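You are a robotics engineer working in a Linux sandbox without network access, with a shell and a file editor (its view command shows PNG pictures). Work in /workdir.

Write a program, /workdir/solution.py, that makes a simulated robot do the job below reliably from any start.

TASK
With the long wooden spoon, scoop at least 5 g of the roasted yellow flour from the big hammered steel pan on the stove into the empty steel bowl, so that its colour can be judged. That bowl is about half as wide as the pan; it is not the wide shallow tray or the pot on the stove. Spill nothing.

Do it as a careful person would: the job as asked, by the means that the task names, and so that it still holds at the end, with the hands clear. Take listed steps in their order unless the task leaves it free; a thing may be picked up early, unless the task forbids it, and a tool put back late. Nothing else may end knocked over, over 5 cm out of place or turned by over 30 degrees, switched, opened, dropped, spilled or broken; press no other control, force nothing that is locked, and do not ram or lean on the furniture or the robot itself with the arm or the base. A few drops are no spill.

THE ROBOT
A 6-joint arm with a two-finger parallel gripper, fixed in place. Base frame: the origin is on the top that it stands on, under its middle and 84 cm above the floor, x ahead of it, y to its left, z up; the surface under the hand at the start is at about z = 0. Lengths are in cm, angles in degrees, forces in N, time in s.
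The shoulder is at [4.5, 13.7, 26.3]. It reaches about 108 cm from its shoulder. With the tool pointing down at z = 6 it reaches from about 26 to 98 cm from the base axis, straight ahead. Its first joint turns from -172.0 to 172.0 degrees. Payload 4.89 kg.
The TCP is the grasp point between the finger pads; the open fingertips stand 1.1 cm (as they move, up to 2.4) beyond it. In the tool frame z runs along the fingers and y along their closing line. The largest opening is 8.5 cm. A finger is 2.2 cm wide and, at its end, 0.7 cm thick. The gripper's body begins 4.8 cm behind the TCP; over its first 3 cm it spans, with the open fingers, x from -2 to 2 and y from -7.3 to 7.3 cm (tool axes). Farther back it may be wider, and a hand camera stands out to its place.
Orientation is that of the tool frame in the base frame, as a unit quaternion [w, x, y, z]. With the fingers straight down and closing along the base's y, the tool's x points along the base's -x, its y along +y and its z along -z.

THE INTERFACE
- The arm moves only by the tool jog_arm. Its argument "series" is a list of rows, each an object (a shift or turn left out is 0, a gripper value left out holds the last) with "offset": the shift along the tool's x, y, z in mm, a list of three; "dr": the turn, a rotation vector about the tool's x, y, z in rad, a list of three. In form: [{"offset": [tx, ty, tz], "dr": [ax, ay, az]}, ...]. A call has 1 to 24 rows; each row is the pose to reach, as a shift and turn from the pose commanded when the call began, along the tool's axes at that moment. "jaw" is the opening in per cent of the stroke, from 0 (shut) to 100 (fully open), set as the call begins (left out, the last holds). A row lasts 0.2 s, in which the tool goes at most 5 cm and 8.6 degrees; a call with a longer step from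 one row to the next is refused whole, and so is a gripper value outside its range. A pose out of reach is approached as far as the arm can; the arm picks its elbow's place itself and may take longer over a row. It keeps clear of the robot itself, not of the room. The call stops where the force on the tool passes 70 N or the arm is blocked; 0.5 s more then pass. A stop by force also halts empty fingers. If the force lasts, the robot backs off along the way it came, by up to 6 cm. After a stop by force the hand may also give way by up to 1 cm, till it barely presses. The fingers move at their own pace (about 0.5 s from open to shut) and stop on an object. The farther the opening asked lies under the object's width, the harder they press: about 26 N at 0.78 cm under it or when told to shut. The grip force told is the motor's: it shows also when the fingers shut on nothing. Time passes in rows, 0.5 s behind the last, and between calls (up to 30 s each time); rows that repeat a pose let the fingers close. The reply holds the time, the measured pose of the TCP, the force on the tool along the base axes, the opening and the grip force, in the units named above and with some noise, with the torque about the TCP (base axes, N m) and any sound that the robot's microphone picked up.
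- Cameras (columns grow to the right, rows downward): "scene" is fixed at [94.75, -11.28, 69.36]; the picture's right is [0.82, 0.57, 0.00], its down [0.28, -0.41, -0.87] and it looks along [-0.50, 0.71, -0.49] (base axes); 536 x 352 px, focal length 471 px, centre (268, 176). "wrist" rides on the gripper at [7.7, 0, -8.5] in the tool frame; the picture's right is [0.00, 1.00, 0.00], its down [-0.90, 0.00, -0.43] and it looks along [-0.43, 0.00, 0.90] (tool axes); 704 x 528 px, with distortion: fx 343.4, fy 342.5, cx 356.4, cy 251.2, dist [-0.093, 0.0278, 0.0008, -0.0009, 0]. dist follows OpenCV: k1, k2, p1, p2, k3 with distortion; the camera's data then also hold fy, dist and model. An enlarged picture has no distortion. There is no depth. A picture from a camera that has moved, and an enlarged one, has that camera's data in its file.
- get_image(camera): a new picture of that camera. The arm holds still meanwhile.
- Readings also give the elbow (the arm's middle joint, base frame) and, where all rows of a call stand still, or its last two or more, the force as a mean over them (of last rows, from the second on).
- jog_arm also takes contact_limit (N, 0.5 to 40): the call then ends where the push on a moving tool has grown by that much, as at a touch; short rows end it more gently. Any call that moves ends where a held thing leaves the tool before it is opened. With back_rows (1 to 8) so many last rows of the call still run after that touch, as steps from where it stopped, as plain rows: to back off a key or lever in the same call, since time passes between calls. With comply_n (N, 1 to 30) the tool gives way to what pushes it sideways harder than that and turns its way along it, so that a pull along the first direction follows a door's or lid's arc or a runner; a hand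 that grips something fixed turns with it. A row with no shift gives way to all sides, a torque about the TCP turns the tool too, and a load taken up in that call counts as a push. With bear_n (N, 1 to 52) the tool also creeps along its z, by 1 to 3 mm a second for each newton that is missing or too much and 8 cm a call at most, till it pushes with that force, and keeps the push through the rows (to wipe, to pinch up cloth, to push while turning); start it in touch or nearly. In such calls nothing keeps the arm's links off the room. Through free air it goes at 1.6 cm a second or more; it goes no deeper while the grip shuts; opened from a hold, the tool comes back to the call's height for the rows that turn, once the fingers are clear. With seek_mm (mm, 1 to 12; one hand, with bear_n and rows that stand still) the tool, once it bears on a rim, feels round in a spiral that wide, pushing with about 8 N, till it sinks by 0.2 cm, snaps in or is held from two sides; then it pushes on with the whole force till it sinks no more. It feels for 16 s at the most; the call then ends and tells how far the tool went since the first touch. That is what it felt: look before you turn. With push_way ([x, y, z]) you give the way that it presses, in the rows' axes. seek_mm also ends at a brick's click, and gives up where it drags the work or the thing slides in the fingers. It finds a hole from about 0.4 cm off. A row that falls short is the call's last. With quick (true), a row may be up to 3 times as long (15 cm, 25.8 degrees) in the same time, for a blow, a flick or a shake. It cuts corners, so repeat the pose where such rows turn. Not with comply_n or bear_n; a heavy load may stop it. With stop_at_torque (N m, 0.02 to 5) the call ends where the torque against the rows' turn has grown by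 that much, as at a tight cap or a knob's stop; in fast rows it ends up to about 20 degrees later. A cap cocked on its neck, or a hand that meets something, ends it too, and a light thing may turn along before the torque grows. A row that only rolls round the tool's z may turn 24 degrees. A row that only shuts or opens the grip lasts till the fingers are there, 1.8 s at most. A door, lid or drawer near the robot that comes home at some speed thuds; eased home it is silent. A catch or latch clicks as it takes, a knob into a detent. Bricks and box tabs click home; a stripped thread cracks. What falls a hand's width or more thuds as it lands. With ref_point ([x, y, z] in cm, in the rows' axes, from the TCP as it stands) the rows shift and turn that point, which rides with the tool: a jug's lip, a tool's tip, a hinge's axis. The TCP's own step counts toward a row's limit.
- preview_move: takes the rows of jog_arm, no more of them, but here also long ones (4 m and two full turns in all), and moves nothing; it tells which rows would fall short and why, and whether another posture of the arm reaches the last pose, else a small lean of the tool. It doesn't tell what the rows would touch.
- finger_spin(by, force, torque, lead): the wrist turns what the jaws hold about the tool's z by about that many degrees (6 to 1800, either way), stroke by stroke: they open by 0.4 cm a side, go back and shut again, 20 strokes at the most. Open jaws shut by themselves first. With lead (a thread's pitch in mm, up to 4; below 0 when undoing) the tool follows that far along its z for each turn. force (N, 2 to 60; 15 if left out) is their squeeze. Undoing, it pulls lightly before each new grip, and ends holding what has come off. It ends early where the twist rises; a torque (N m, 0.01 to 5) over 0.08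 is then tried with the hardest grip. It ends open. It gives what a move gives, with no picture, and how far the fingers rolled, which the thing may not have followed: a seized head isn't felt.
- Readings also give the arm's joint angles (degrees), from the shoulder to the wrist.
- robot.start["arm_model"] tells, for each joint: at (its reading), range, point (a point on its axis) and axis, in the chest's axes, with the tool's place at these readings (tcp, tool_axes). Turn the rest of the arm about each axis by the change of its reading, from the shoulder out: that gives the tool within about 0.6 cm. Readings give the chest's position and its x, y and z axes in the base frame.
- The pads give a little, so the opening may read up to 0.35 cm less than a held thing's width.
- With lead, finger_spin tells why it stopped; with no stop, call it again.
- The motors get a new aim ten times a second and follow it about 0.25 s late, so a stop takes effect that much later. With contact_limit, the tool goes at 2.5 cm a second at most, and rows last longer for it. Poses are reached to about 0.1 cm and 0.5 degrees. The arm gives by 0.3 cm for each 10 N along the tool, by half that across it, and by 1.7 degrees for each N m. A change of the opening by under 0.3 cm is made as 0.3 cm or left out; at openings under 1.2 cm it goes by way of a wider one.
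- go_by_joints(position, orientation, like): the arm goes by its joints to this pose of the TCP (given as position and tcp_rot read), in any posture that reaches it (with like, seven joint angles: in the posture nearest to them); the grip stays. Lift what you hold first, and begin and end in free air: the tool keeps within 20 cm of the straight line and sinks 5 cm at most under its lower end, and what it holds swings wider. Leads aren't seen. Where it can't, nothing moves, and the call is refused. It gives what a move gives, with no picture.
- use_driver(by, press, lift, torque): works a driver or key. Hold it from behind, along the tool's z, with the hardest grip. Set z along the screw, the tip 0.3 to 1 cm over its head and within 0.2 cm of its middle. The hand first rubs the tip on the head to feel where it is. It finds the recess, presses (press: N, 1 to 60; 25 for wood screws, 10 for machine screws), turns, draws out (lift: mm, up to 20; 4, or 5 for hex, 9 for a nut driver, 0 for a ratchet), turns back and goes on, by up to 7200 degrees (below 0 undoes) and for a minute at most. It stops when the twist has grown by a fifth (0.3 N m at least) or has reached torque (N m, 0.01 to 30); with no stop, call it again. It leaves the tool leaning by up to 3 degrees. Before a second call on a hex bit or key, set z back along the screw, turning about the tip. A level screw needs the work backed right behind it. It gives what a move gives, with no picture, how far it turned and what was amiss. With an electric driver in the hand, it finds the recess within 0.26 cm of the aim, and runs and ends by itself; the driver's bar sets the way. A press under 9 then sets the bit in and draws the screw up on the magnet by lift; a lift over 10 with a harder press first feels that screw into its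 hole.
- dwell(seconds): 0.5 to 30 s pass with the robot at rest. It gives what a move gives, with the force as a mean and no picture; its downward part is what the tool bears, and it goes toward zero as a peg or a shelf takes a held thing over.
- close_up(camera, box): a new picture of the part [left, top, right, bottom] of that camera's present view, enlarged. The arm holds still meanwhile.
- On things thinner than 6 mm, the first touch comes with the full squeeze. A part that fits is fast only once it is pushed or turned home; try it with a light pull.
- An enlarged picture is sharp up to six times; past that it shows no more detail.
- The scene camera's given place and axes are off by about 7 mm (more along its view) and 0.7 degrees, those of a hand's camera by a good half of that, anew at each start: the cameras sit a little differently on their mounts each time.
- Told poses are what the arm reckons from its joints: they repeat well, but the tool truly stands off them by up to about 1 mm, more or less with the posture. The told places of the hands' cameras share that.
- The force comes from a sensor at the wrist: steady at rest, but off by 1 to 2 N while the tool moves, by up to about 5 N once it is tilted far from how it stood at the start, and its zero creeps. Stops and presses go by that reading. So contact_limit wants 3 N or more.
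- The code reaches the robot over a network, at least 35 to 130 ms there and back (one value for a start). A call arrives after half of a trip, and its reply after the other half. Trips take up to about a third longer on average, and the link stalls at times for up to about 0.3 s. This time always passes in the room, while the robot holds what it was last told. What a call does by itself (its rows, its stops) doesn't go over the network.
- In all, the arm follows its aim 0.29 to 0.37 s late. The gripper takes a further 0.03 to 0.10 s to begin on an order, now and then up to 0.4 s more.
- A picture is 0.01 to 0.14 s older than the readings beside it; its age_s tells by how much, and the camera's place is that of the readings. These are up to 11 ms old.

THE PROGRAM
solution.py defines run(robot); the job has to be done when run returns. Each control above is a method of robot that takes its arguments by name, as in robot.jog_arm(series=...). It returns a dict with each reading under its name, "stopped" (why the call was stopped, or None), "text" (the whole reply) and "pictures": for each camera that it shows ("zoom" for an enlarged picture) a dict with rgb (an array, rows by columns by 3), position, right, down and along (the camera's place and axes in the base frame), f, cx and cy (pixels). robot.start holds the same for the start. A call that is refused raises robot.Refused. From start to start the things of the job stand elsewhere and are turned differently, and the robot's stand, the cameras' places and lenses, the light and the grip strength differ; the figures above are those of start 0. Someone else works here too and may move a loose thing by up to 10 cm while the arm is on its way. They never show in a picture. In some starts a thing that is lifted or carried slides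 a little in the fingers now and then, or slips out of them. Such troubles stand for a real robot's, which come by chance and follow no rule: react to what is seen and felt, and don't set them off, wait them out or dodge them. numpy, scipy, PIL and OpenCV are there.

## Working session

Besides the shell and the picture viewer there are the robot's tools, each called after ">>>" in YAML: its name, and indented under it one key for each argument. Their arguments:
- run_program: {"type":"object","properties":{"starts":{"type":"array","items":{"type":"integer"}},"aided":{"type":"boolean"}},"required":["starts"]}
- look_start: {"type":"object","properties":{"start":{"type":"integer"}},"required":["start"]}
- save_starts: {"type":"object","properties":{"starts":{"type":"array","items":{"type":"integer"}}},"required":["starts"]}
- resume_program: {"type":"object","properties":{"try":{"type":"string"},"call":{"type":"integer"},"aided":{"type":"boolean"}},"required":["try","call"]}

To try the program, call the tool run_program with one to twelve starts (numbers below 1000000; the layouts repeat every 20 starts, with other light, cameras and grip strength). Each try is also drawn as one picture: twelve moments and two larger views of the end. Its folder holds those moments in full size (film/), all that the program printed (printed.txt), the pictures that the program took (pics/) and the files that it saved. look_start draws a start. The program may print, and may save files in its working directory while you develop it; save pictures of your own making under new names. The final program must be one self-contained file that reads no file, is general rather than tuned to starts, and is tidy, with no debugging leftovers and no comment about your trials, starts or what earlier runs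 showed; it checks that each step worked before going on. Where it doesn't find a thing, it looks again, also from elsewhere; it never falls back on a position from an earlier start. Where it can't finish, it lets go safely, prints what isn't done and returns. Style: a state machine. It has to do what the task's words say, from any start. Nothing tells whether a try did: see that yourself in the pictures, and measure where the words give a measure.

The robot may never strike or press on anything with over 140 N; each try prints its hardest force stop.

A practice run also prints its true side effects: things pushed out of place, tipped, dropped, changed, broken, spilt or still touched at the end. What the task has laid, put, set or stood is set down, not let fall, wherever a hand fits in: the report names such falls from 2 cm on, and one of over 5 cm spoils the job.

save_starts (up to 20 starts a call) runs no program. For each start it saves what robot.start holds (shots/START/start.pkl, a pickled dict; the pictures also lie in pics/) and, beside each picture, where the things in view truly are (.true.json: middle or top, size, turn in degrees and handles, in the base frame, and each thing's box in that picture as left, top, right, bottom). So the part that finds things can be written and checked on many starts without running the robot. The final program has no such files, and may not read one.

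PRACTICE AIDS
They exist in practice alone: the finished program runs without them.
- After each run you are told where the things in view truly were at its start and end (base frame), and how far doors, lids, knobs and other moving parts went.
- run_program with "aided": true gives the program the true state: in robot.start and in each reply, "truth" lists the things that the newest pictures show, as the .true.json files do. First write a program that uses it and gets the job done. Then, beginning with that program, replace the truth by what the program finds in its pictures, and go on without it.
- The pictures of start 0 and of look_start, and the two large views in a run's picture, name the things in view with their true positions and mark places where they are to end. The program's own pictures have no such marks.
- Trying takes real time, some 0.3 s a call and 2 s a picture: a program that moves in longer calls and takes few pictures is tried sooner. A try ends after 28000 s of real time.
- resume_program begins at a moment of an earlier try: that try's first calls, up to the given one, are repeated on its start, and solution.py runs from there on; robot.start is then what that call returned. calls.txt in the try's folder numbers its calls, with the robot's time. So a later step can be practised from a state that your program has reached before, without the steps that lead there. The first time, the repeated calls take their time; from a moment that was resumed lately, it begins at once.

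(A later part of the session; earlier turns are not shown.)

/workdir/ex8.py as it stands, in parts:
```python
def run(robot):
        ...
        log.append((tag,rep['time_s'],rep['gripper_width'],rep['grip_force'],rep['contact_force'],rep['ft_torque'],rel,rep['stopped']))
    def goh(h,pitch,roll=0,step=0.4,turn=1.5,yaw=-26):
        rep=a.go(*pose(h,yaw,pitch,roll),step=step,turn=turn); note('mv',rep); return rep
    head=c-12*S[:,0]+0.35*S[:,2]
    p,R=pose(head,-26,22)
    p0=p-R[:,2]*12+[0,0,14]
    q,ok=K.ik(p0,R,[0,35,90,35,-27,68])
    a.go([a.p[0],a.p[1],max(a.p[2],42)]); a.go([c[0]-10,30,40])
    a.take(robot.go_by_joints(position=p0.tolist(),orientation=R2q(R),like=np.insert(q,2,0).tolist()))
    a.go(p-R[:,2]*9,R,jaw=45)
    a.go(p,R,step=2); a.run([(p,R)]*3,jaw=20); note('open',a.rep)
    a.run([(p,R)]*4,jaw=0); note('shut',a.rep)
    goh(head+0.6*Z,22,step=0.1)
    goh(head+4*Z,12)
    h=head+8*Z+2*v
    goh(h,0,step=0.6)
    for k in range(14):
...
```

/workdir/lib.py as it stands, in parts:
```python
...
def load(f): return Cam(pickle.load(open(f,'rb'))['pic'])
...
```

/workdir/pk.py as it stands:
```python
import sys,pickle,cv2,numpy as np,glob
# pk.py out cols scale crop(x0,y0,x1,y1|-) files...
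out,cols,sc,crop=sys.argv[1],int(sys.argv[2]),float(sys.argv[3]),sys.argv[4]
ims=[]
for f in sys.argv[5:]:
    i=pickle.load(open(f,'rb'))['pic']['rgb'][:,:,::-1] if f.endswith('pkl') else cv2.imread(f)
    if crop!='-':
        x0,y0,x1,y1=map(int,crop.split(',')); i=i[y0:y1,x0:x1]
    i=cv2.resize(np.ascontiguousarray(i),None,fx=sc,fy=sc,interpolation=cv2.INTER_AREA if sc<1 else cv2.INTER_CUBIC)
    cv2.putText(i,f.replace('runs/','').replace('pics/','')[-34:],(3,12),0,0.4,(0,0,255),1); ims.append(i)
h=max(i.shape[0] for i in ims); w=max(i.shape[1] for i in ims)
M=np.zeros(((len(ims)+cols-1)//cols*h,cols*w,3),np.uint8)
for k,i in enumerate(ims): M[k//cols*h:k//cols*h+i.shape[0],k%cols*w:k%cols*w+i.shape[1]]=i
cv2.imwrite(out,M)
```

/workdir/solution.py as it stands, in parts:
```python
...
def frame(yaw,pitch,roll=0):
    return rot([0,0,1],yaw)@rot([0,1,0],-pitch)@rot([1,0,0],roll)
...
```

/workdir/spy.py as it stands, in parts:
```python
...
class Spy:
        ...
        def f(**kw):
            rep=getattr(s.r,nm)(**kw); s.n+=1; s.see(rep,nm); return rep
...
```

View /workdir/v/a.png

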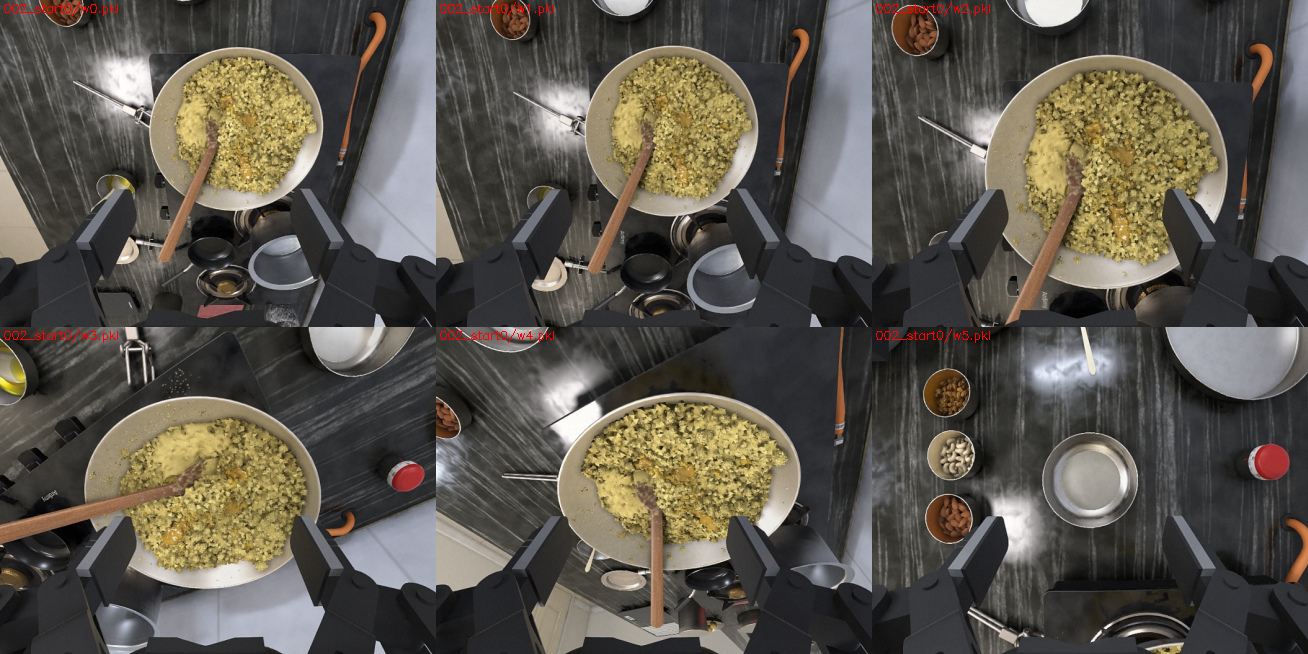

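```bash
mkdir -p /workdir/src; cd /workdir/src; cat > a_head.py <<'E'
"""Scoop roasted flour from the pan into the empty steel bowl with the wooden spoon.

The hand camera measures the pan, the bowl and the spoon from above. The hand then takes the
handle from the side, by its flat faces, so that the loaded spoon cannot swivel down. It scoops,
carries the spoon level, tips it low inside the bowl, lays it back and checks the bowl.

Lengths are in cm and angles in degrees, in the base frame unless said otherwise.
"""
from collections import Counter, namedtuple

import cv2
import numpy as np
from scipy.optimize import least_squares
from scipy.spatial.transform import Rotation

UP = np.array([0.0, 0.0, 1.0])

# A level circle; support is the share of it that was seen as an edge.
Rim = namedtuple("Rim", "centre radius support")


# ---------------------------------------------------------------- geometry

def unit(vector):
    return np.asarray(vector, float) / np.linalg.norm(vector)


def turn(axis, degrees):
    return Rotation.from_rotvec(unit(axis) * np.radians(degrees)).as_matrix()


def heading(yaw):
    return turn(UP, yaw)[:, 0]


def level_distance(a, b):
    return np.linalg.norm((np.asarray(a) - b)[..., :2], axis=-1)


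def at_height(point, z):
    return np.array([point[0], point[1], z])

E
cat > b_see.py <<'E'

# ---------------------------------------------------------------- seeing

class View:
    """A picture with its camera."""

    def __init__(self, picture):
        rgb = cv2.GaussianBlur(np.ascontiguousarray(picture["rgb"]), (0, 0), 0.7)
        self.hsv = cv2.cvtColor(rgb, cv2.COLOR_RGB2HSV)
        self.grey = cv2.cvtColor(rgb, cv2.COLOR_RGB2GRAY).astype(np.float32)
        self.size = np.array(self.grey.shape[::-1])
        self.eye = np.array(picture["position"], float)
        left, _, right = np.linalg.svd([picture["right"], picture["down"], picture["along"]])
        self.axes = left @ right
        self.focal = np.array([picture["f"], picture.get("fy", picture["f"])], float)
        self.middle = np.array([picture["cx"], picture["cy"]], float)
        self.distortion = np.array(picture.get("dist", np.zeros(5)), float)

    def pixels(self, points):
        local = (np.asarray(points) - self.eye) @ self.axes.T
        depth = np.maximum(local[..., 2], 1e-3)
        x, y = np.clip(local[..., 0] / depth, -3, 3), np.clip(local[..., 1] / depth, -3, 3)
        k1, k2, p1, p2, k3 = self.distortion
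        r2 = x * x + y * y
        gain = 1 + r2 * (k1 + r2 * (k2 + r2 * k3))
        bent = np.stack([x * gain + 2 * p1 * x * y + p2 * (r2 + 2 * x * x),
                         y * gain + 2 * p2 * x * y + p1 * (r2 + 2 * y * y)], axis=-1)
        return bent * self.focal + self.middle

    def rays(self, pixels):
        flat = (np.asarray(pixels, float).reshape(-1, 1, 2) - self.middle) / self.focal
        flat = cv2.undistortPoints(flat, np.eye(3), self.distortion).reshape(-1, 2)
        return np.c_[flat, np.ones(len(flat))] @ self.axes

    def on_plane(self, pixels, origin, normal=UP):
        rays = self.rays(pixels)
        return self.eye + rays * ((origin - self.eye) @ normal / (rays @ normal))[:, None]

    def sample(self, image, points):
        """The image's values at a grid of points, and which of these lie in the picture."""
        pixels = self.pixels(points).astype(np.float32)
        inside = np.all((pixels > 1) & (pixels < self.size - 2), axis=-1)
        values = cv2.remap(image, pixels, None, cv2.INTER_LINEAR, borderMode=cv2.BORDER_REPLICATE)
        return values, inside

    def colour_mask(self, low, high):
        mask = cv2.inRange(self.hsv, low, high) // 255
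        return cv2.morphologyEx(mask, cv2.MORPH_OPEN, np.ones((3, 3), np.uint8))

    def flour_mask(self):
        return self.colour_mask((18, 90, 45), (36, 255, 255))

    def wood_mask(self):
        return self.colour_mask((5, 70, 45), (16, 200, 255))


def patches(mask, least):
    """The pixels of each connected patch of a mask, the largest first."""
    count, labels, stats, _ = cv2.connectedComponentsWithStats(mask)
    order = sorted(range(1, count), key=lambda k: -stats[k, cv2.CC_STAT_AREA])
    return [np.argwhere(labels == k)[:, ::-1] for k in order if stats[k, cv2.CC_STAT_AREA] >= least]


def level_grid(centre, reach, cell):
    steps = np.arange(-round(reach / cell), round(reach / cell) + 1) * cell
    x, y = np.meshgrid(steps, steps)
    return np.stack([x, y, np.zeros_like(x)], axis=-1) + centre


def find_flour(view, height):
    """The middle of the largest bed of yellow, taken to lie at that height."""
    mask = cv2.morphologyEx(view.flour_mask(), cv2.MORPH_CLOSE, np.ones((7, 7), np.uint8))
    found = patches(mask, 600)
    return np.median(view.on_plane(found[0], height * UP), axis=0) if found else None


def edge_directions(view, grid):
    """The directions of the edges on a level grid, as the cosine and sine of twice their angle."""
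    cell = grid[0, 1, 0] - grid[0, 0, 0]
    blur = 0.5 * cell * view.focal[0] / np.linalg.norm(grid.mean(axis=(0, 1)) - view.eye)
    grey, inside = view.sample(cv2.GaussianBlur(view.grey, (0, 0), max(blur, 0.3)), grid)
    dy, dx = np.gradient(np.log(grey + 20))
    xx, yy, xy = (cv2.GaussianBlur(part, (0, 0), 0.8) for part in (dx * dx, dy * dy, dx * dy))
    return np.stack([xx - yy, 2 * xy]) * (inside / (xx + yy + 0.005)).astype(np.float32)


def search_rims(views, around, reach, heights, radii, cell=0.25, most=1):
    """The level circles near a place that fit the views' edges best."""
    rings = []
    for radius in radii:
        x, y = np.moveaxis(level_grid(np.zeros(3), radius + 2 * cell, cell)[..., :2], -1, 0)
        weight = np.exp(-0.5 * ((np.hypot(x, y) - radius) / (0.7 * cell)) ** 2)
        angle = 2 * np.arctan2(y, x)
        rings.append((np.stack([np.cos(angle), np.sin(angle)]) * weight / weight.sum()).astype(np.float32))
    grid = level_grid(at_height(around, 0), reach + max(radii), cell)
    best = np.zeros(grid.shape[:2] + (3,))
    for height in heights:
        field = np.mean([edge_directions(view, grid + height * UP) for view in views], axis=0)
        for radius, ring in zip(radii, rings):
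            score = sum(cv2.filter2D(f, -1, k, borderType=cv2.BORDER_CONSTANT) for f, k in zip(field, ring))
            better = score > best[..., 0]
            best[better, 0], best[better, 1:] = score[better], (height, radius)
    best[level_distance(grid, around) > reach, 0] = 0
    rims = []
    while len(rims) < most and best[..., 0].max() > 0:
        where = np.unravel_index(best[..., 0].argmax(), grid.shape[:2])
        score, height, radius = best[where]
        rims.append(Rim(grid[where] + height * UP, radius, score))
        best[level_distance(grid, grid[where]) < radius, 0] = 0
    return rims


def rim_edge_pixels(view, rim, band, spokes=90):
    """Along each spoke, the pixel near the rim where its bright lip ends toward the outside."""
    angles = np.linspace(0, 2 * np.pi, spokes, endpoint=False)
    outward = np.stack([np.cos(angles), np.sin(angles), np.zeros(spokes)], axis=-1)
    radii = rim.radius + np.arange(-band, band, 0.04)
    points = rim.centre + outward[:, None] * radii[None, :, None]
    grey, inside = view.sample(view.grey, points)
    fall = np.log(grey[:, :-6] + 20) - np.log(grey[:, 6:] + 20)
    clear = (fall.max(axis=1) > 0.15) & inside.all(axis=1)
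    return view.pixels(points[np.arange(spokes), fall.argmax(axis=1) + 3])[clear]


def fit_rim(views, rim, spokes=90):
    """Refine a rim on the edges of two or more views."""
    def misses(values, edges):
        return np.concatenate([level_distance(view.on_plane(pixels, values[:3]), values[:3]) - values[3]
                               for view, pixels in edges])

    for band in (1.0, 0.7, 0.5):
        edges = [(view, rim_edge_pixels(view, rim, band, spokes)) for view in views]
        if min(len(pixels) for _, pixels in edges) < spokes / 6:
            return rim._replace(support=0.0)
        fit = least_squares(misses, np.r_[rim.centre, rim.radius], args=(edges,), loss="cauchy", f_scale=0.1)
        rim = Rim(fit.x[:3], fit.x[3], np.sum(np.abs(fit.fun) < 0.2) / (spokes * len(views)))
    return rim


def fit_bar(points, start):
    """The middle line of a bar's points in a plane, as (near point, far end), seen from start."""
    middle = points.mean(axis=0)
    _, _, (along, across, _) = np.linalg.svd(points - middle, full_matrices=False)
    along = along * np.sign((middle - start) @ along)
    s, t = (points - middle) @ along, (points - middle) @ across
    slices = [t[(s >= low) & (s < low + 0.5)] for low in np.arange(s.min(), s.max(), 0.5)]
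    rows = np.array([(s.min() + 0.5 * k + 0.25, (part.max() + part.min()) / 2, np.ptp(part))
                     for k, part in enumerate(slices) if len(part) > 3]).reshape(-1, 3)
    if len(rows) < 8:
        return None
    width = np.median(rows[:, 2])
    rows = rows[np.abs(rows[:, 2] - width) < 0.25 * width]
    if len(rows) < 6:
        return None
    line = least_squares(lambda c: np.polyval(c, rows[:, 0]) - rows[:, 1], [0, 0],
                         loss="cauchy", f_scale=0.05).x
    on_line = np.abs(t - np.polyval(line, s)) < 0.25 * width
    if not on_line.any():
        return None
    return [middle + along * k + across * np.polyval(line, k) for k in (rows[0, 0], s[on_line].max())]


def handle_over_rim(view, pan):
    """The wooden bar that crosses the pan's rim, projected on the rim's level."""
    for pixels in patches(view.wood_mask(), 200):
        points = view.on_plane(pixels, pan.centre)
        out = level_distance(points, pan.centre) - pan.radius
        if out.min() < -1 and out.max() > 2:
            return fit_bar(points[out > -4], pan.centre)
    return None


def handle_in_space(views, bars):
    """The handle's end and its direction toward that end, from its middle lines in two views."""
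    normals = [unit(np.cross(near - view.eye, end - view.eye)) for view, (near, end) in zip(views, bars)]
    along = unit(np.cross(*normals))
    along *= np.sign(along @ (bars[0][1] - bars[0][0]))
    ends = []
    for view, (_, end), other, normal in zip(views, bars, views[::-1], normals[::-1]):
        ray = end - view.eye
        ends.append(view.eye + ray * ((other.eye - view.eye) @ normal) / (ray @ normal))
    return np.mean(ends, axis=0), along, np.linalg.norm(ends[0] - ends[1])

E
cat > ../h.py <<'E'
import sys,pickle,json,glob,time
exec(open('/workdir/src/a_head.py').read()+open('/workdir/src/b_see.py').read())
np.set_printoptions(precision=2,suppress=True,linewidth=200)
def lv(f):
    if f.endswith('pkl'):
        d=pickle.load(open(f,'rb')); v=View(d['pic']); v.truth={t['name']:np.array(t['centre']) for t in d.get('truth') or []}; v.rgb=d['pic']['rgb']; v.d=d; return v
    j=json.load(open(f[:-4]+'.json')); j['rgb']=cv2.imread(f)[:,:,::-1]; v=View(j); v.rgb=j['rgb']; v.j=j; return v
E
cd ..; cat runs/008_start0/pics/003*.json | head -c 700; echo; ls runs/008_start0/pics | head -8; cat > t.py <<'E'
from h import *
for s in (0,1,2,3,4,6,7,8,14,16):
    d=f'runs/008_start{s}/'; v0,v1,v2,sv,chk=[lv(d+k+'.pkl') for k in ('v0','v1','v2','sv','chk')]
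    pan=v1.truth['hammered steel kadhai pan']+[0,0,4]; bowl=v0.truth['large steel bowl']+[0,0,3]; sp=v1.truth['wooden spoon']
    t=time.process_time()
    st=View(pickle.load(open(f'shots/{s}/start.pkl','rb'))['pictures']['scene'])
    f0=find_flour(st,15); f1=find_flour(v1,15)
    r=search_rims([v1,v2],f1,8,np.arange(8,30,1.0),np.arange(10,18,0.5),cell=0.4)[0]; r2=fit_rim([v1,v2],r)
    b=search_rims([v0,chk],bowl+[3,2,0],6,np.arange(2,12,1.0),np.arange(5.5,9.5,0.25))[0]; b2=fit_rim([v0,chk],b)
    bars=[handle_over_rim(v,r2) for v in (v1,v2)]
    print(s,'fl',(f0-pan)[:2],(f1-pan)[:2],'pan',r.centre-pan,r.radius,round(r.support,2),r2.centre-pan,round(r2.radius,2),round(r2.support,2),'| bowl',b.centre-bowl,b.radius,round(b.support,2),b2.centre-bowl,round(b2.radius,2),round(b2.support,2),round(time.process_time()-t,1))
    if all(b is not None for b in bars):
        e,a,gap=handle_in_space([v1,v2],bars); print('    ',e-sp,np.degrees(np.arctan2(a[1],a[0])).round(1),np.degrees(np.arcsin(a[2])).round(1),round(gap,1))
E
python t.py
```

```text
{"position": [31.85, 43.03, 52.11], "right": [0.0004, 1.0, -0.0023], "down": [0.9838, 0.0001, 0.1796], "along": [0.1796, -0.0023, -0.9838], "f": 343.4, "cx": 356.4, "cy": 251.2, "fy": 342.5, "dist": [-0.093, 0.0278, 0.0008, -0.0009, 0], "model": "radial", "age_s": 0.045}
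000_scene.json
000_scene.png
000_wrist.json
000_wrist.png
003_wrist.json
003_wrist.png
006_wrist.json
006_wrist.png
0 fl [0.45 3.12] [-2.28  0.97] pan [-0.68 -0.63 -0.1 ] 14.0 0.67 [-0.59 -0.65  0.24] 14.03 0.77 | bowl [-0.25 -0.5  -2.  ] 8.0 0.87 [-0.46 -0.66  0.14] 7.67 1.0 2.5
1 fl [1.21 2.93] [-2.57  1.31] pan [ 0.23  0.11 -0.1 ] 14.0 0.68 [ 0.05 -0.15  0.06] 14.05 0.79 | bowl [ 0.25  0.   -2.  ] 8.0 0.87 [ 0.03 -0.18  0.34] 7.58 1.0 2.0
2 fl [-3.71  3.56] [-1.72  1.41] pan [-0.12 -0.19 -0.1 ] 14.0 0.68 [ 0.12 -0.13 -0.39] 14.12 0.79 | bowl [ 0.25  0.   -2.  ] 8.0 0.88 [ 0.01 -0.16  0.17] 7.58 1.0 1.6
3 fl [1.  2.3] [-3.    1.28] pan [-0.6   0.08  0.9 ] 14.0 0.68 [-0.52 -0.08  0.91] 14.11 0.76 | bowl [ 0.  0. -1.] 8.0 0.88 [-0.19 -0.12  0.57] 7.74 0.99 1.6
4 fl [-1.85  5.79] [-2.    1.69] pan [ 0.4   0.49 -1.1 ] 14.5 0.67 [ 0.32  0.17 -0.47] 14.1 0.77 | bowl [ 0.25  0.25 -1.  ] 7.75 0.87 [ 0.12  0.19 -0.73] 7.71 1.0 1.7
6 fl [-0.55  1.07] [-1.47  1.52] pan [ 0.13 -0.08 -0.1 ] 14.0 0.68 [ 0.19 -0.09  0.02] 14.15 0.75 | bowl [ 0.5  0.  -2. ] 8.0 0.87 [ 0.32 -0.01 -0.57] 7.79 1.0 2.5
7 fl [-3.17  1.81] [-2.52  0.71] pan [ 0.28 -0.09 -1.1 ] 14.0 0.67 [ 0.1  -0.   -0.63] 14.06 0.77 | bowl [ 0.25  0.25 -4.  ] 8.25 0.88 [ 0.    0.09 -1.17] 7.73 1.0 2.6
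8 fl [-1.17  3.57] [-2.23  1.97] pan [-0.23  0.37 -0.1 ] 14.0 0.68 [-0.37  0.34  0.06] 14.08 0.78 | bowl [-0.25  0.5  -2.  ] 8.0 0.87 [-0.47  0.3   1.29] 7.43 1.0 2.5
14 fl [-1.52  0.18] [-1.86  1.66] pan [-0.26  0.06 -0.1 ] 14.0 0.67 [ 0.33  0.15 -0.77] 14.24 0.62 | bowl [ 0.5   0.25 -4.  ] 8.25 0.88 [ 0.11  0.08 -0.8 ] 7.72 1.0 2.6
16 fl [-2.5  -0.08] [-3.26  1.32] pan [-0.06  0.52 -1.1 ] 14.5 0.67 [-0.36  0.33 -0.46] 14.08 0.76 | bowl [-0.5  0.5 -1. ] 7.75 0.88 [-0.55  0.35  0.06] 7.57 1.0 2.6
```

```bash
cd /workdir/src; cat > c_move.py <<'E'

# ---------------------------------------------------------------- moving

class Setback(Exception):
    """A step did not work out."""


class SpoonLost(Exception):
    """The fingers no longer hold the spoon."""


Pose = namedtuple("Pose", "position axes")


def blend(a, b, share):
    swing = Rotation.from_matrix(a.axes.T @ b.axes).as_rotvec()
    return Pose(a.position + share * (b.position - a.position),
                a.axes @ Rotation.from_rotvec(share * swing).as_matrix())


def angle_between(a, b):
    return np.degrees(Rotation.from_matrix(a.axes.T @ b.axes).magnitude())


class Kinematics:
    """The arm's six joints, from the model that the robot gives."""

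    def __init__(self, start):
        model = start["arm_model"]
        chest, axes = np.array(start["chest position"]), np.array(start["chest axes"])
        self.used = np.linalg.norm(model["axis"], axis=1) > 0.5
        self.home = np.array(model["at"])[self.used]
        self.low, self.high = np.array(model["range"])[self.used].T
        self.points = np.array(model["point"])[self.used] @ axes + chest
        self.pivots = np.array([unit(axis) for axis in np.array(model["axis"])[self.used] @ axes])
        self.tool = Pose(np.array(model["tcp"]) @ axes + chest, (np.array(model["tool_axes"]) @ axes).T)

    def forward(self, joints):
        turns = Rotation.from_rotvec(self.pivots * np.radians(joints - self.home)[:, None]).as_matrix()
        axes, shift, points, pivots = np.eye(3), np.zeros(3), [], []
        for point, pivot, own in zip(self.points, self.pivots, turns):
            points.append(axes @ point + shift)
            pivots.append(axes @ pivot)
            shift, axes = shift + axes @ (point - own @ point), axes @ own
        return Pose(axes @ self.tool.position + shift, axes @ self.tool.axes), np.array(points), np.array(pivots)

    def solve(self, pose, joints):
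        """The joint angles for a pose, found from the given ones; None where there are none."""
        for _ in range(40):
            now, points, pivots = self.forward(joints)
            error = np.r_[pose.position - now.position,
                          30 * Rotation.from_matrix(pose.axes @ now.axes.T).as_rotvec()]
            if np.linalg.norm(error) < 0.05:
                joints = self.low + (joints - self.low) % 360
                return joints if np.all((joints > self.low + 2) & (joints < self.high - 2)) else None
            jacobian = np.r_[np.cross(pivots, now.position - points).T, 30 * pivots.T]
            step = np.degrees(jacobian.T @ np.linalg.solve(jacobian @ jacobian.T + 0.5 * np.eye(6), error))
            joints = joints + step * min(1, 20 / np.abs(step).max())
        return None

    def high_wrist(self, pose):
        """The elbow-up posture for a pose that keeps the wrist highest above the worktop."""
        seeds = [np.r_[self.home[:3], bend, swing, roll]
                 for bend in (0, 90, 180) for swing in (-60, 60) for roll in (-90, 90)]
        found = [joints for joints in (self.solve(pose, seed) for seed in seeds) if joints is not None]
        return max(found, key=lambda joints: self.forward(joints)[1][3, 2], default=None)

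    def can_follow(self, poses, joints):
        """Whether the poses can be passed in this posture, clear of the wrist's dead point."""
        for pose in poses:
            after = self.solve(pose, joints)
            if after is None or np.abs(after - joints).max() > 45 or abs(np.sin(np.radians(after[4]))) < 0.3:
                return False
            joints = after
        return True


class Arm:
    """The robot's controls, with poses in the base frame."""

    def __init__(self, robot):
        self.robot = robot
        self.kinematics = Kinematics(robot.start)
        self.holding = False
        self.note(robot.start)
        camera = View(robot.start["pictures"]["wrist"])
        self.camera = Pose((camera.eye - self.pose.position) @ self.pose.axes, camera.axes @ self.pose.axes)

    def note(self, reply):
        w, x, y, z = reply["tcp_rot"]
        self.pose = Pose(np.array(reply["position"], float), Rotation.from_quat([x, y, z, w]).as_matrix())
        self.joints = np.array(reply["joint angles"])[self.kinematics.used]
        self.opening = reply["gripper_width"]
        if self.holding and self.opening < 0.3:
            self.holding = False
            raise SpoonLost
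        return reply["stopped"]

    def follow(self, poses, **options):
        """Pass through the poses, one a row. Returns why the arm stopped early, if it did."""
        for first in range(0, len(poses), 24):
            now = self.pose
            rows = [{"offset": (10 * (pose.position - now.position) @ now.axes).tolist(),
                     "dr": Rotation.from_matrix(now.axes.T @ pose.axes).as_rotvec().tolist()}
                    for pose in poses[first:first + 24]]
            stopped = self.note(self.robot.jog_arm(series=rows, **options))
            if stopped:
                return stopped
        if np.linalg.norm(self.pose.position - poses[-1].position) > 1.5:
            return "the arm fell short of its aim"
        return None

    def move(self, goal, step=4.0, **options):
        rows = int(max(np.linalg.norm(goal.position - self.pose.position) / step,
                       angle_between(self.pose, goal) / 7)) + 1
        return self.follow([blend(self.pose, goal, (k + 1) / rows) for k in range(rows)], **options)

    def shift(self, by, **options):
        return self.move(Pose(self.pose.position + by, self.pose.axes), **options)

    def set_jaw(self, jaw):
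        return self.follow([self.pose] * 4, jaw=jaw)

    def change_posture(self, pose, joints):
        like = np.zeros(len(self.kinematics.used))
        like[self.kinematics.used] = joints
        x, y, z, w = Rotation.from_matrix(pose.axes).as_quat().tolist()
        return self.note(self.robot.go_by_joints(position=pose.position.tolist(),
                                                 orientation=[w, x, y, z], like=like.tolist()))

    def viewpoint(self, eye, target):
        """The pose that puts the hand camera at eye, looking down at target."""
        along = unit(target - eye)
        down = unit(np.cross(along, [0, 1, 0]))
        axes = np.array([np.cross(down, along), down, along]).T @ self.camera.axes
        return Pose(eye - axes @ self.camera.position, axes)

    def picture(self, camera, box=None):
        reply = self.robot.close_up(camera=camera, box=box) if box else self.robot.get_image(camera=camera)
        return View(next(iter(reply["pictures"].values())))

E
cat > ../ex9.py <<'E'
def run(robot):
    import pickle
    arm=Arm(robot)
    def look(name,target,off,z=53):
        pose=arm.viewpoint(at_height(np.array(target)+np.r_[off,0],z),np.array(target))
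        r=arm.move(pose,jaw=100); 
        if r: print(name,r)
        rep=robot.get_image(camera='wrist'); pic=list(rep['pictures'].values())[0]
        pickle.dump(dict(pic=pic,truth=rep.get('truth')),open(name+'.pkl','wb')); return View(pic)
    def scene(name):
        rep=robot.get_image(camera='scene'); pic=list(rep['pictures'].values())[0]
        pickle.dump(dict(pic=pic,truth=rep.get('truth')),open(name+'.pkl','wb'))
    arm.shift(max(0,42-arm.pose.position[2])*UP)
    fl=find_flour(View(robot.start['pictures']['scene']),15)
    vs=[look('p0',fl,(-6,-11),55),look('p1',fl,(-6,11),55)]
    fl=find_flour(vs[0],15)
    pan=fit_rim(vs,search_rims(vs,fl,8,np.arange(8,30,1.0),np.arange(10,18,0.5),cell=0.4)[0]); print(pan)
    bar=[b for b in (handle_over_rim(v,pan) for v in vs) if b is not None][0]
    u=unit(bar[1]-bar[0]); m=pan.centre+u*0; m=bar[0]+7*u; n=np.cross(UP,u)
    vs=[look('h%d'%k,m,(s*12*n-5*u)[:2],52) for k,s in enumerate((1,-1))]
    print(handle_in_space(vs,[handle_over_rim(v,pan) for v in vs]))
    look('o',at_height(pan.centre*0.6,3),(-5,0),58)
    dx=round((pan.centre[0]-65)/5)*5
    b=np.array([35+dx,46,5.]); look('b0',b,(-4,-10),48); look('b1',b,(-4,10),48); scene('sb')
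    b=np.array([1+dx,25,5.]); look('s0',b,(12,14),48); look('s1',b,(-6,18),48)
E
cd ..; cat src/a_head.py src/b_see.py src/c_move.py ex9.py > solution.py
```

```text
(no output)
```

>>> run_program:
  starts: [21,23,25,27,30,34]
  aided: true

```text
start 21: the program ran to its end; ended at 23 s after 20 calls; force stops 0; side effects: none; picture: runs/014_start21/film.png
truly, at the start (base frame, cm): wooden spoon middle [62.8, 48.3, 18.8], turned -26.0 degrees; hammered steel kadhai pan middle [55.0, 55.0, 16.1], turned 0.0 degrees; large steel bowl middle [25.0, 46.0, 3.0], turned 0.0 degrees; steel almond bowl middle [31.5, 21.5, 2.0], turned 0.0 degrees; pot tongs handle middle [54.1, 31.0, 1.3], turned to -6.0 degrees (shut -6.0, open 35.0); steel pot tongs middle [52.8, 28.6, 1.6], turned -119.0 degrees
truly, at the end (base frame, cm): wooden spoon middle [62.8, 48.3, 18.8], turned -26.0 degrees; hammered steel kadhai pan middle [55.0, 55.0, 16.1], turned 0.0 degrees; large steel bowl middle [25.0, 46.0, 3.0], turned 0.0 degrees; big steel spoon middle [-6.0, 44.3, 0.2], turned 12.0 degrees; steel sugar bowl middle [-9.0, 25.0, 3.1], turned 0.0 degrees
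truly, parts that move: pot tongs handle turns from -6 (shut) to 35 (open) degrees: -6 at the start, -6 to -6 on the way, -6 at the end; left gas knob turns from 0 (shut) to 180 (open) degrees: -0 at the start, -0 to -0 on the way, -0 at the end; middle gas knob turns from 0 (shut) to 180 (open) degrees: -0 at the start, -0 to -0 on the way, -0 at the end; dial turns from 0 (shut) to 355 (open) degrees: 0 at the start, 0 to 0 on the way, 0 at the end
p1 the arm fell short of its aim
Rim(centre=array([55.16454769, 54.87878464, 19.94642711]), radius=np.float64(14.162340004880736), support=np.float64(0.8666666666666667))
h0 the arm fell short of its aim
(array([76.91859103, 41.28788146, 25.54720986]), array([ 0.82917977, -0.40686448,  0.38330433]), np.float64(0.13559459367485965))

start 23: the program ran to its end; ended at 20 s after 20 calls; force stops 0; side effects: none; picture: runs/014_start23/film.png
truly, at the start (base frame, cm): wooden spoon middle [67.8, 48.3, 18.8], turned -26.0 degrees; hammered steel kadhai pan middle [60.0, 55.0, 16.1], turned 0.0 degrees; large steel bowl middle [30.0, 46.0, 3.0], turned 0.0 degrees; steel cashew bowl middle [25.5, 22.0, 2.0], turned 0.0 degrees; steel almond bowl middle [36.5, 21.5, 2.0], turned 0.0 degrees; steel raisin bowl middle [14.5, 21.0, 2.0], turned 0.0 degrees
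truly, at the end (base frame, cm): wooden spoon middle [67.8, 48.3, 18.8], turned -26.0 degrees; hammered steel kadhai pan middle [60.0, 55.0, 16.1], turned 0.0 degrees; large steel bowl middle [30.0, 46.0, 3.0], turned 0.0 degrees; big steel spoon middle [-1.0, 44.3, 0.2], turned 12.0 degrees; steel sugar bowl middle [-4.0, 25.0, 3.1], turned 0.0 degrees
truly, parts that move: left gas knob turns from 0 (shut) to 180 (open) degrees: -0 at the start, -0 to -0 on the way, -0 at the end; middle gas knob turns from 0 (shut) to 180 (open) degrees: -0 at the start, -0 to -0 on the way, -0 at the end; pot tongs handle turns from -6 (shut) to 35 (open) degrees: -6 at the start, -6 to -6 on the way, -6 at the end; dial turns from 0 (shut) to 355 (open) degrees: 0 at the start, 0 to 0 on the way, 0 at the end
p1 the arm fell short of its aim
Rim(centre=array([59.64432215, 54.87683308, 19.87615103]), radius=np.float64(14.05925001688098), support=np.float64(0.9666666666666667))
h0 the arm fell short of its aim
(array([81.14687873, 41.2127835 , 25.60719028]), array([ 0.82929613, -0.41326555,  0.37613763]), np.float64(0.08196117958338071))

start 25: the program ran to its end; ended at 20 s after 20 calls; force stops 0; side effects: none; picture: runs/014_start25/film.png
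truly, at the start (base frame, cm): wooden spoon middle [72.8, 48.3, 18.8], turned -26.0 degrees; hammered steel kadhai pan middle [65.0, 55.0, 16.1], turned 0.0 degrees; large steel bowl middle [35.0, 46.0, 3.0], turned 0.0 degrees; steel almond bowl middle [41.5, 21.5, 2.0], turned 0.0 degrees; steel cashew bowl middle [30.5, 22.0, 2.0], turned 0.0 degrees
truly, at the end (base frame, cm): wooden spoon middle [72.8, 48.3, 18.8], turned -26.0 degrees; hammered steel kadhai pan middle [65.0, 55.0, 16.1], turned 0.0 degrees; large steel bowl middle [35.0, 46.0, 3.0], turned 0.0 degrees; big steel spoon middle [4.0, 44.3, 0.2], turned 12.0 degrees; steel sugar bowl middle [1.0, 25.0, 3.1], turned 0.0 degrees
truly, parts that move: left gas knob turns from 0 (shut) to 180 (open) degrees: -0 at the start, -0 to -0 on the way, -0 at the end; middle gas knob turns from 0 (shut) to 180 (open) degrees: -0 at the start, -0 to -0 on the way, -0 at the end; pot tongs handle turns from -6 (shut) to 35 (open) degrees: -6 at the start, -6 to -6 on the way, -6 at the end; dial turns from 0 (shut) to 355 (open) degrees: 0 at the start, 0 to 0 on the way, 0 at the end
p1 the arm fell short of its aim
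Rim(centre=array([64.6999113 , 55.16943081, 20.30351287]), radius=np.float64(14.048770453580072), support=np.float64(0.9111111111111111))
h0 the arm fell short of its aim
(array([86.05841224, 41.46650685, 26.10449863]), array([ 0.8232367 , -0.41530202,  0.38704724]), np.float64(0.3298304663831335))

start 27: the program ran to its end; ended at 23 s after 20 calls; force stops 0; side effects: none; picture: runs/014_start27/film.png
truly, at the start (base frame, cm): wooden spoon middle [72.8, 48.3, 18.8], turned -26.0 degrees; hammered steel kadhai pan middle [65.0, 55.0, 16.1], turned 0.0 degrees; large steel bowl middle [35.0, 46.0, 3.0], turned 0.0 degrees
truly, at the end (base frame, cm): wooden spoon middle [72.8, 48.3, 18.8], turned -26.0 degrees; hammered steel kadhai pan middle [65.0, 55.0, 16.1], turned 0.0 degrees; large steel bowl middle [35.0, 46.0, 3.0], turned 0.0 degrees; big steel spoon middle [4.0, 44.3, 0.2], turned 12.0 degrees; steel sugar bowl middle [1.0, 25.0, 3.1], turned 0.0 degrees
truly, parts that move: left gas knob turns from 0 (shut) to 180 (open) degrees: -0 at the start, -0 to -0 on the way, -0 at the end; middle gas knob turns from 0 (shut) to 180 (open) degrees: -0 at the start, -0 to -0 on the way, -0 at the end; pot tongs handle turns from -6 (shut) to 35 (open) degrees: -6 at the start, -6 to -6 on the way, -6 at the end; dial turns from 0 (shut) to 355 (open) degrees: 0 at the start, 0 to 0 on the way, 0 at the end
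p1 the arm fell short of its aim
Rim(centre=array([64.75217041, 55.16325896, 19.81696307]), radius=np.float64(13.955302407109826), support=np.float64(0.9222222222222223))
h0 the arm fell short of its aim
(array([86.50568383, 41.79315235, 25.06737437]), array([ 0.83414275, -0.4030894 ,  0.37646355]), np.float64(0.23520443239916694))

start 30: the program ran to its end; ended at 22 s after 20 calls; force stops 0; side effects: none; picture: runs/014_start30/film.png
truly, at the start (base frame, cm): wooden spoon middle [72.8, 48.3, 18.8], turned -26.0 degrees; hammered steel kadhai pan middle [65.0, 55.0, 16.1], turned 0.0 degrees; large steel bowl middle [35.0, 46.0, 3.0], turned 0.0 degrees; steel almond bowl middle [41.5, 21.5, 2.0], turned 0.0 degrees; steel cashew bowl middle [30.5, 22.0, 2.0], turned 0.0 degrees; pot tongs handle middle [64.1, 31.0, 1.3], turned to -6.0 degrees (shut -6.0, open 35.0); steel pot tongs middle [62.8, 28.6, 1.6], turned -119.0 degrees
truly, at the end (base frame, cm): wooden spoon middle [72.8, 48.3, 18.8], turned -26.0 degrees; hammered steel kadhai pan middle [65.0, 55.0, 16.1], turned 0.0 degrees; large steel bowl middle [35.0, 46.0, 3.0], turned 0.0 degrees; big steel spoon middle [4.0, 44.3, 0.2], turned 12.0 degrees; steel sugar bowl middle [1.0, 25.0, 3.1], turned 0.0 degrees
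truly, parts that move: pot tongs handle turns from -6 (shut) to 35 (open) degrees: -6 at the start, -6 to -6 on the way, -6 at the end; middle gas knob turns from 0 (shut) to 180 (open) degrees: -0 at the start, -0 to -0 on the way, -0 at the end; left gas knob turns from 0 (shut) to 180 (open) degrees: -0 at the start, -0 to -0 on the way, -0 at the end; dial turns from 0 (shut) to 355 (open) degrees: 0 at the start, 0 to 0 on the way, 0 at the end
p1 the arm fell short of its aim
Rim(centre=array([64.76485699, 54.8895696 , 19.96185844]), radius=np.float64(14.136965682602986), support=np.float64(0.9))
h0 the arm fell short of its aim
(array([86.87314609, 41.74300136, 24.34875921]), array([ 0.84716323, -0.3904519 ,  0.36036339]), np.float64(0.5269294080139806))

start 34: the program ran to its end; ended at 20 s after 20 calls; force stops 0; side effects: none; picture: runs/014_start34/film.png
truly, at the start (base frame, cm): wooden spoon middle [72.8, 48.3, 18.8], turned -26.0 degrees; hammered steel kadhai pan middle [65.0, 55.0, 16.1], turned 0.0 degrees; large steel bowl middle [35.0, 46.0, 3.0], turned 0.0 degrees; dial middle [32.0, 77.0, 4.8], turned to 0.0 degrees (shut 0.0, open 355.0)
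truly, at the end (base frame, cm): wooden spoon middle [72.8, 48.3, 18.8], turned -26.0 degrees; hammered steel kadhai pan middle [65.0, 55.0, 16.1], turned 0.0 degrees; large steel bowl middle [35.0, 46.0, 3.0], turned 0.0 degrees; big steel spoon middle [4.0, 44.3, 0.2], turned 12.0 degrees; steel sugar bowl middle [1.0, 25.0, 3.1], turned 0.0 degrees
truly, parts that move: dial turns from 0 (shut) to 355 (open) degrees: 0 at the start, 0 to 0 on the way, 0 at the end; middle gas knob turns from 0 (shut) to 180 (open) degrees: -0 at the start, -0 to -0 on the way, -0 at the end; pot tongs handle turns from -6 (shut) to 35 (open) degrees: -6 at the start, -6 to -6 on the way, -6 at the end; left gas knob turns from 0 (shut) to 180 (open) degrees: -0 at the start, -0 to -0 on the way, -0 at the end
p1 the arm fell short of its aim
Rim(centre=array([65.25268722, 55.05249079, 20.25301717]), radius=np.float64(14.417059221777153), support=np.float64(0.9222222222222223))
h0 the arm fell short of its aim
(array([86.9257025 , 41.25486566, 26.30161441]), array([ 0.82654638, -0.41178849,  0.38373339]), np.float64(0.36488663503232927))
```

```bash
cd /workdir; python pk.py v/a.png 5 0.38 - $(for s in 21 25 34; do for k in p0 p1 h0 h1 o b0 b1 s0 s1 sb; do echo runs/014_start$s/$k.pkl; done; done)
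```

```text
(no output)
```

View /workdir/v/a.png

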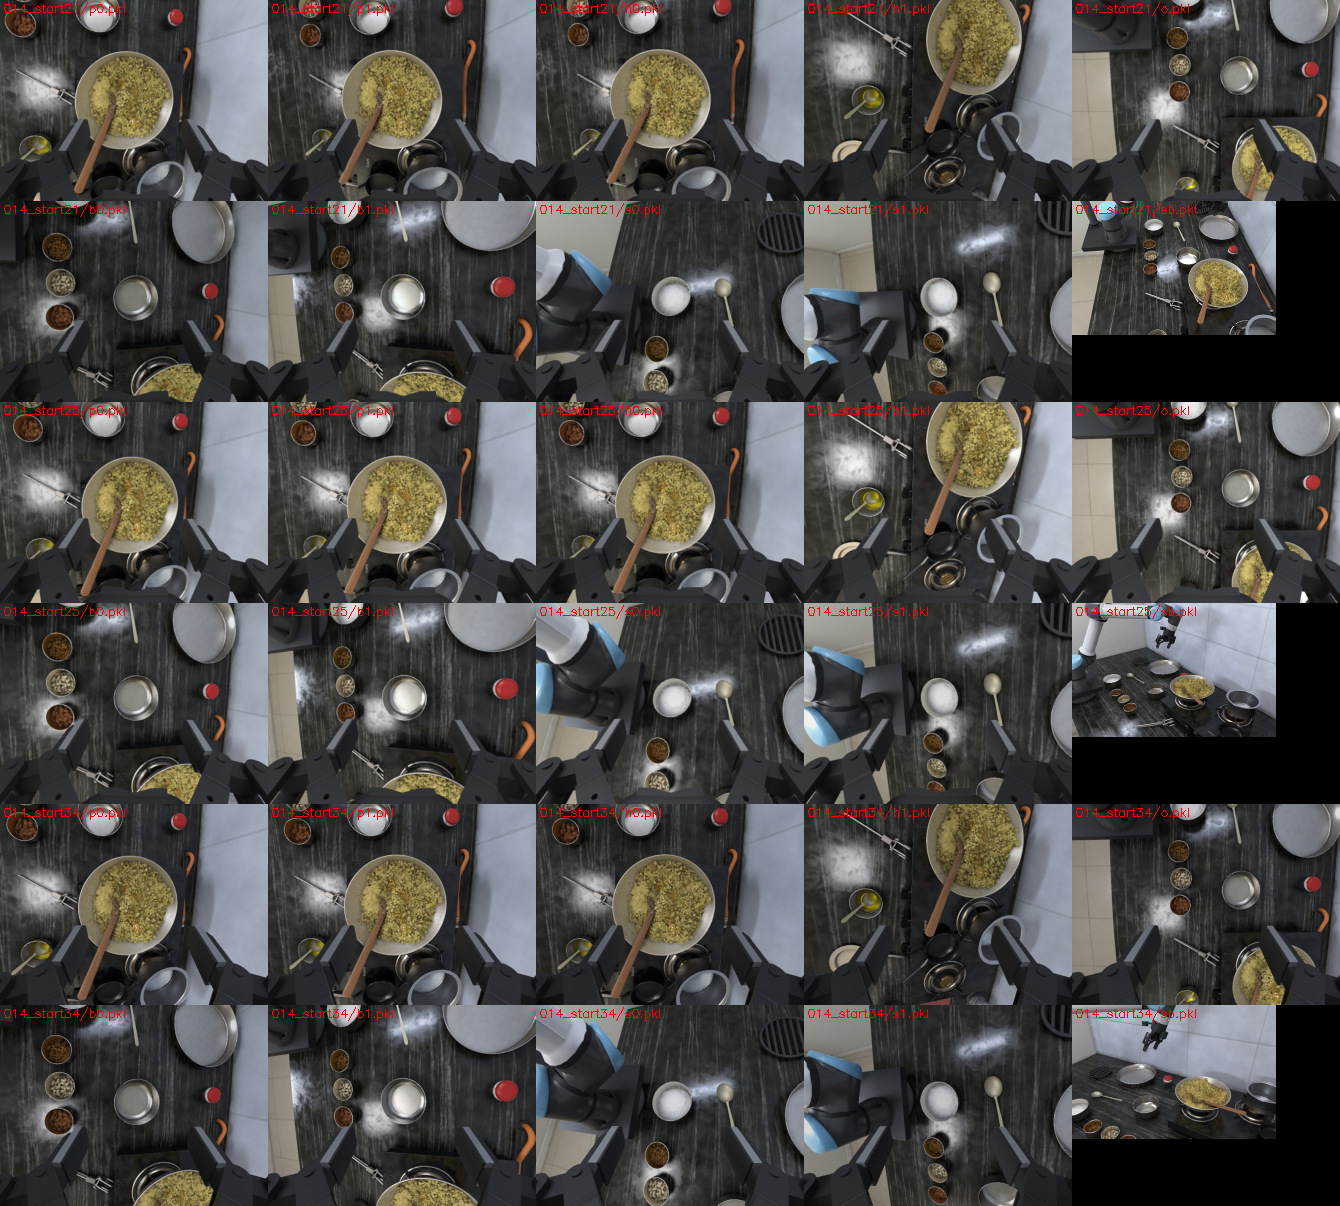

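```bash
cd /workdir; cat > t.py <<'E'
from h import *
for s in (21,23,25,27,30,34):
    d=f'runs/014_start{s}/'; o=lv(d+'o.pkl'); pan=o.truth['hammered steel kadhai pan']+[0,0,4]
    t=time.process_time()
    c=search_rims([o],at_height(pan*0.6,0),45,[5],np.arange(5.8,9.3,0.25),cell=0.3,most=5)
    print(s,[(r.centre[:2].round(0).tolist(),round(float(r.radius),1),round(float(r.support),2)) for r in c],round(time.process_time()-t,1))
    for k,nm in (('b','large steel bowl'),('s','steel sugar bowl')):
        vs=[lv(d+k+'%d.pkl'%i) for i in (0,1)]; T=vs[0].truth[nm]+[0,0,3]
        b=search_rims(vs,T+[2,1,0],6,np.arange(2,13,1.0),np.arange(5.8,9.3,0.25))[0]; b2=fit_rim(vs,b)
        fl=search_rims(vs,b2.centre,0.6,np.arange(-1,b2.centre[2]-0.5,0.5),np.arange(0.5,0.88,0.03)*b2.radius,cell=0.2)[0]
        g=level_grid(b2.centre-2*UP,b2.radius,0.25); m=level_distance(g,b2.centre)<0.8*b2.radius
        st=[np.percentile(v.sample(v.grey,g)[0][m],[20,50]).round().tolist()+[np.percentile(v.grey,[50,99]).round().tolist()] for v in vs]
        print('   ',k,b.centre-T,round(b.radius,2),round(b.support,2),b2.centre-T,round(b2.radius,2),round(b2.support,2),'floor',fl.centre[2],round(fl.radius,1),round(fl.support,2),st)
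E
python t.py
```

```text
21 [([25.0, 46.0], 7.8, 0.84), ([76.0, 23.0], 5.8, 0.43), ([-3.0, 26.0], 5.8, 0.4), ([22.0, 23.0], 5.8, 0.36), ([58.0, 54.0], 9.1, 0.36)] 0.5
    b [0.25 0.   0.  ] 7.55 0.84 [ 0.18 -0.09 -0.05] 7.69 0.91 floor 1.5 6.6 0.72 [[107.0, 119.0, [45.0, 160.0]], [131.0, 189.0, [49.0, 210.0]]]
    s [ 0.   -0.25 -0.1 ] 7.05 0.86 [ 0.16 -0.08  0.06] 7.18 0.88 floor 2.5 6.2 0.52 [[152.0, 190.0, [50.0, 194.0]], [165.0, 201.0, [53.0, 206.0]]]
23 [([30.0, 46.0], 7.8, 0.84), ([72.0, 51.0], 8.1, 0.39), ([-4.0, 25.0], 6.3, 0.38), ([25.0, 19.0], 6.8, 0.35), ([3.0, 38.0], 5.8, 0.34)] 0.5
    b [-0.25  0.   -1.  ] 7.8 0.84 [-0.36 -0.11 -0.1 ] 7.64 0.92 floor 1.5 6.6 0.72 [[134.0, 149.0, [56.0, 196.0]], [130.0, 189.0, [49.0, 217.0]]]
    s [-0.5  -0.25 -0.1 ] 7.05 0.87 [-0.38 -0.18  0.09] 7.15 0.88 floor 2.5 6.1 0.53 [[183.0, 225.0, [62.0, 236.0]], [165.0, 201.0, [55.0, 217.0]]]
25 [([35.0, 47.0], 7.8, 0.85), ([1.0, 26.0], 6.8, 0.47), ([75.0, 53.0], 9.3, 0.38), ([7.0, 38.0], 5.8, 0.38), ([20.0, 20.0], 5.8, 0.36)] 0.5
    b [-0.25  0.5   0.  ] 7.55 0.83 [-0.21  0.24  0.07] 7.68 0.91 floor 1.5 6.6 0.71 [[123.0, 136.0, [52.0, 179.0]], [135.0, 193.0, [52.0, 217.0]]]
    s [-0.25  0.   -0.1 ] 7.05 0.83 [-0.26  0.15 -0.02] 7.19 0.87 floor 1.5 6.2 0.51 [[166.0, 200.0, [54.0, 205.0]], [162.0, 194.0, [52.0, 211.0]]]
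27 [([35.0, 46.0], 7.8, 0.85), ([1.0, 25.0], 6.8, 0.48), ([7.0, 38.0], 5.8, 0.37), ([72.0, 53.0], 8.8, 0.35), ([30.0, 20.0], 6.8, 0.35)] 0.5
    b [-0.25  0.25  0.  ] 7.55 0.84 [-0.27  0.12 -0.08] 7.56 0.92 floor 1.5 6.5 0.72 [[131.0, 144.0, [55.0, 191.0]], [145.0, 206.0, [54.0, 228.0]]]
    s [-0.5  0.  -0.1] 7.05 0.84 [-0.27  0.1   0.05] 7.07 0.86 floor 1.5 6.1 0.51 [[188.0, 224.0, [60.0, 228.0]], [168.0, 205.0, [54.0, 221.0]]]
30 [([34.0, 46.0], 7.8, 0.86), ([0.0, 24.0], 6.8, 0.45), ([8.0, 37.0], 6.0, 0.38), ([21.0, 20.0], 5.8, 0.35), ([67.0, 52.0], 6.5, 0.35)] 0.5
    b [-0.25  0.   -1.  ] 7.8 0.84 [-0.32 -0.1  -0.17] 7.69 0.92 floor 1.5 6.6 0.74 [[127.0, 140.0, [55.0, 187.0]], [137.0, 187.0, [52.0, 218.0]]]
    s [-0.5  -0.25 -0.1 ] 7.05 0.84 [-0.34 -0.16 -0.04] 7.21 0.88 floor 2.0 6.2 0.5 [[179.0, 210.0, [57.0, 222.0]], [169.0, 200.0, [55.0, 220.0]]]
34 [([35.0, 47.0], 8.1, 0.84), ([0.0, 25.0], 7.0, 0.44), ([7.0, 38.0], 5.8, 0.37), ([68.0, 52.0], 7.3, 0.37), ([21.0, 20.0], 5.8, 0.36)] 0.5
    b [0.25 0.25 0.  ] 7.8 0.85 [0.26 0.12 0.09] 7.82 0.92 floor 1.5 6.7 0.75 [[109.0, 121.0, [47.0, 160.0]], [127.0, 182.0, [49.0, 208.0]]]
    s [ 0.25  0.   -0.1 ] 7.3 0.86 [0.3  0.14 0.09] 7.29 0.88 floor 2.5 6.3 0.52 [[155.0, 186.0, [48.0, 191.0]], [142.0, 171.0, [45.0, 185.0]]]
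```

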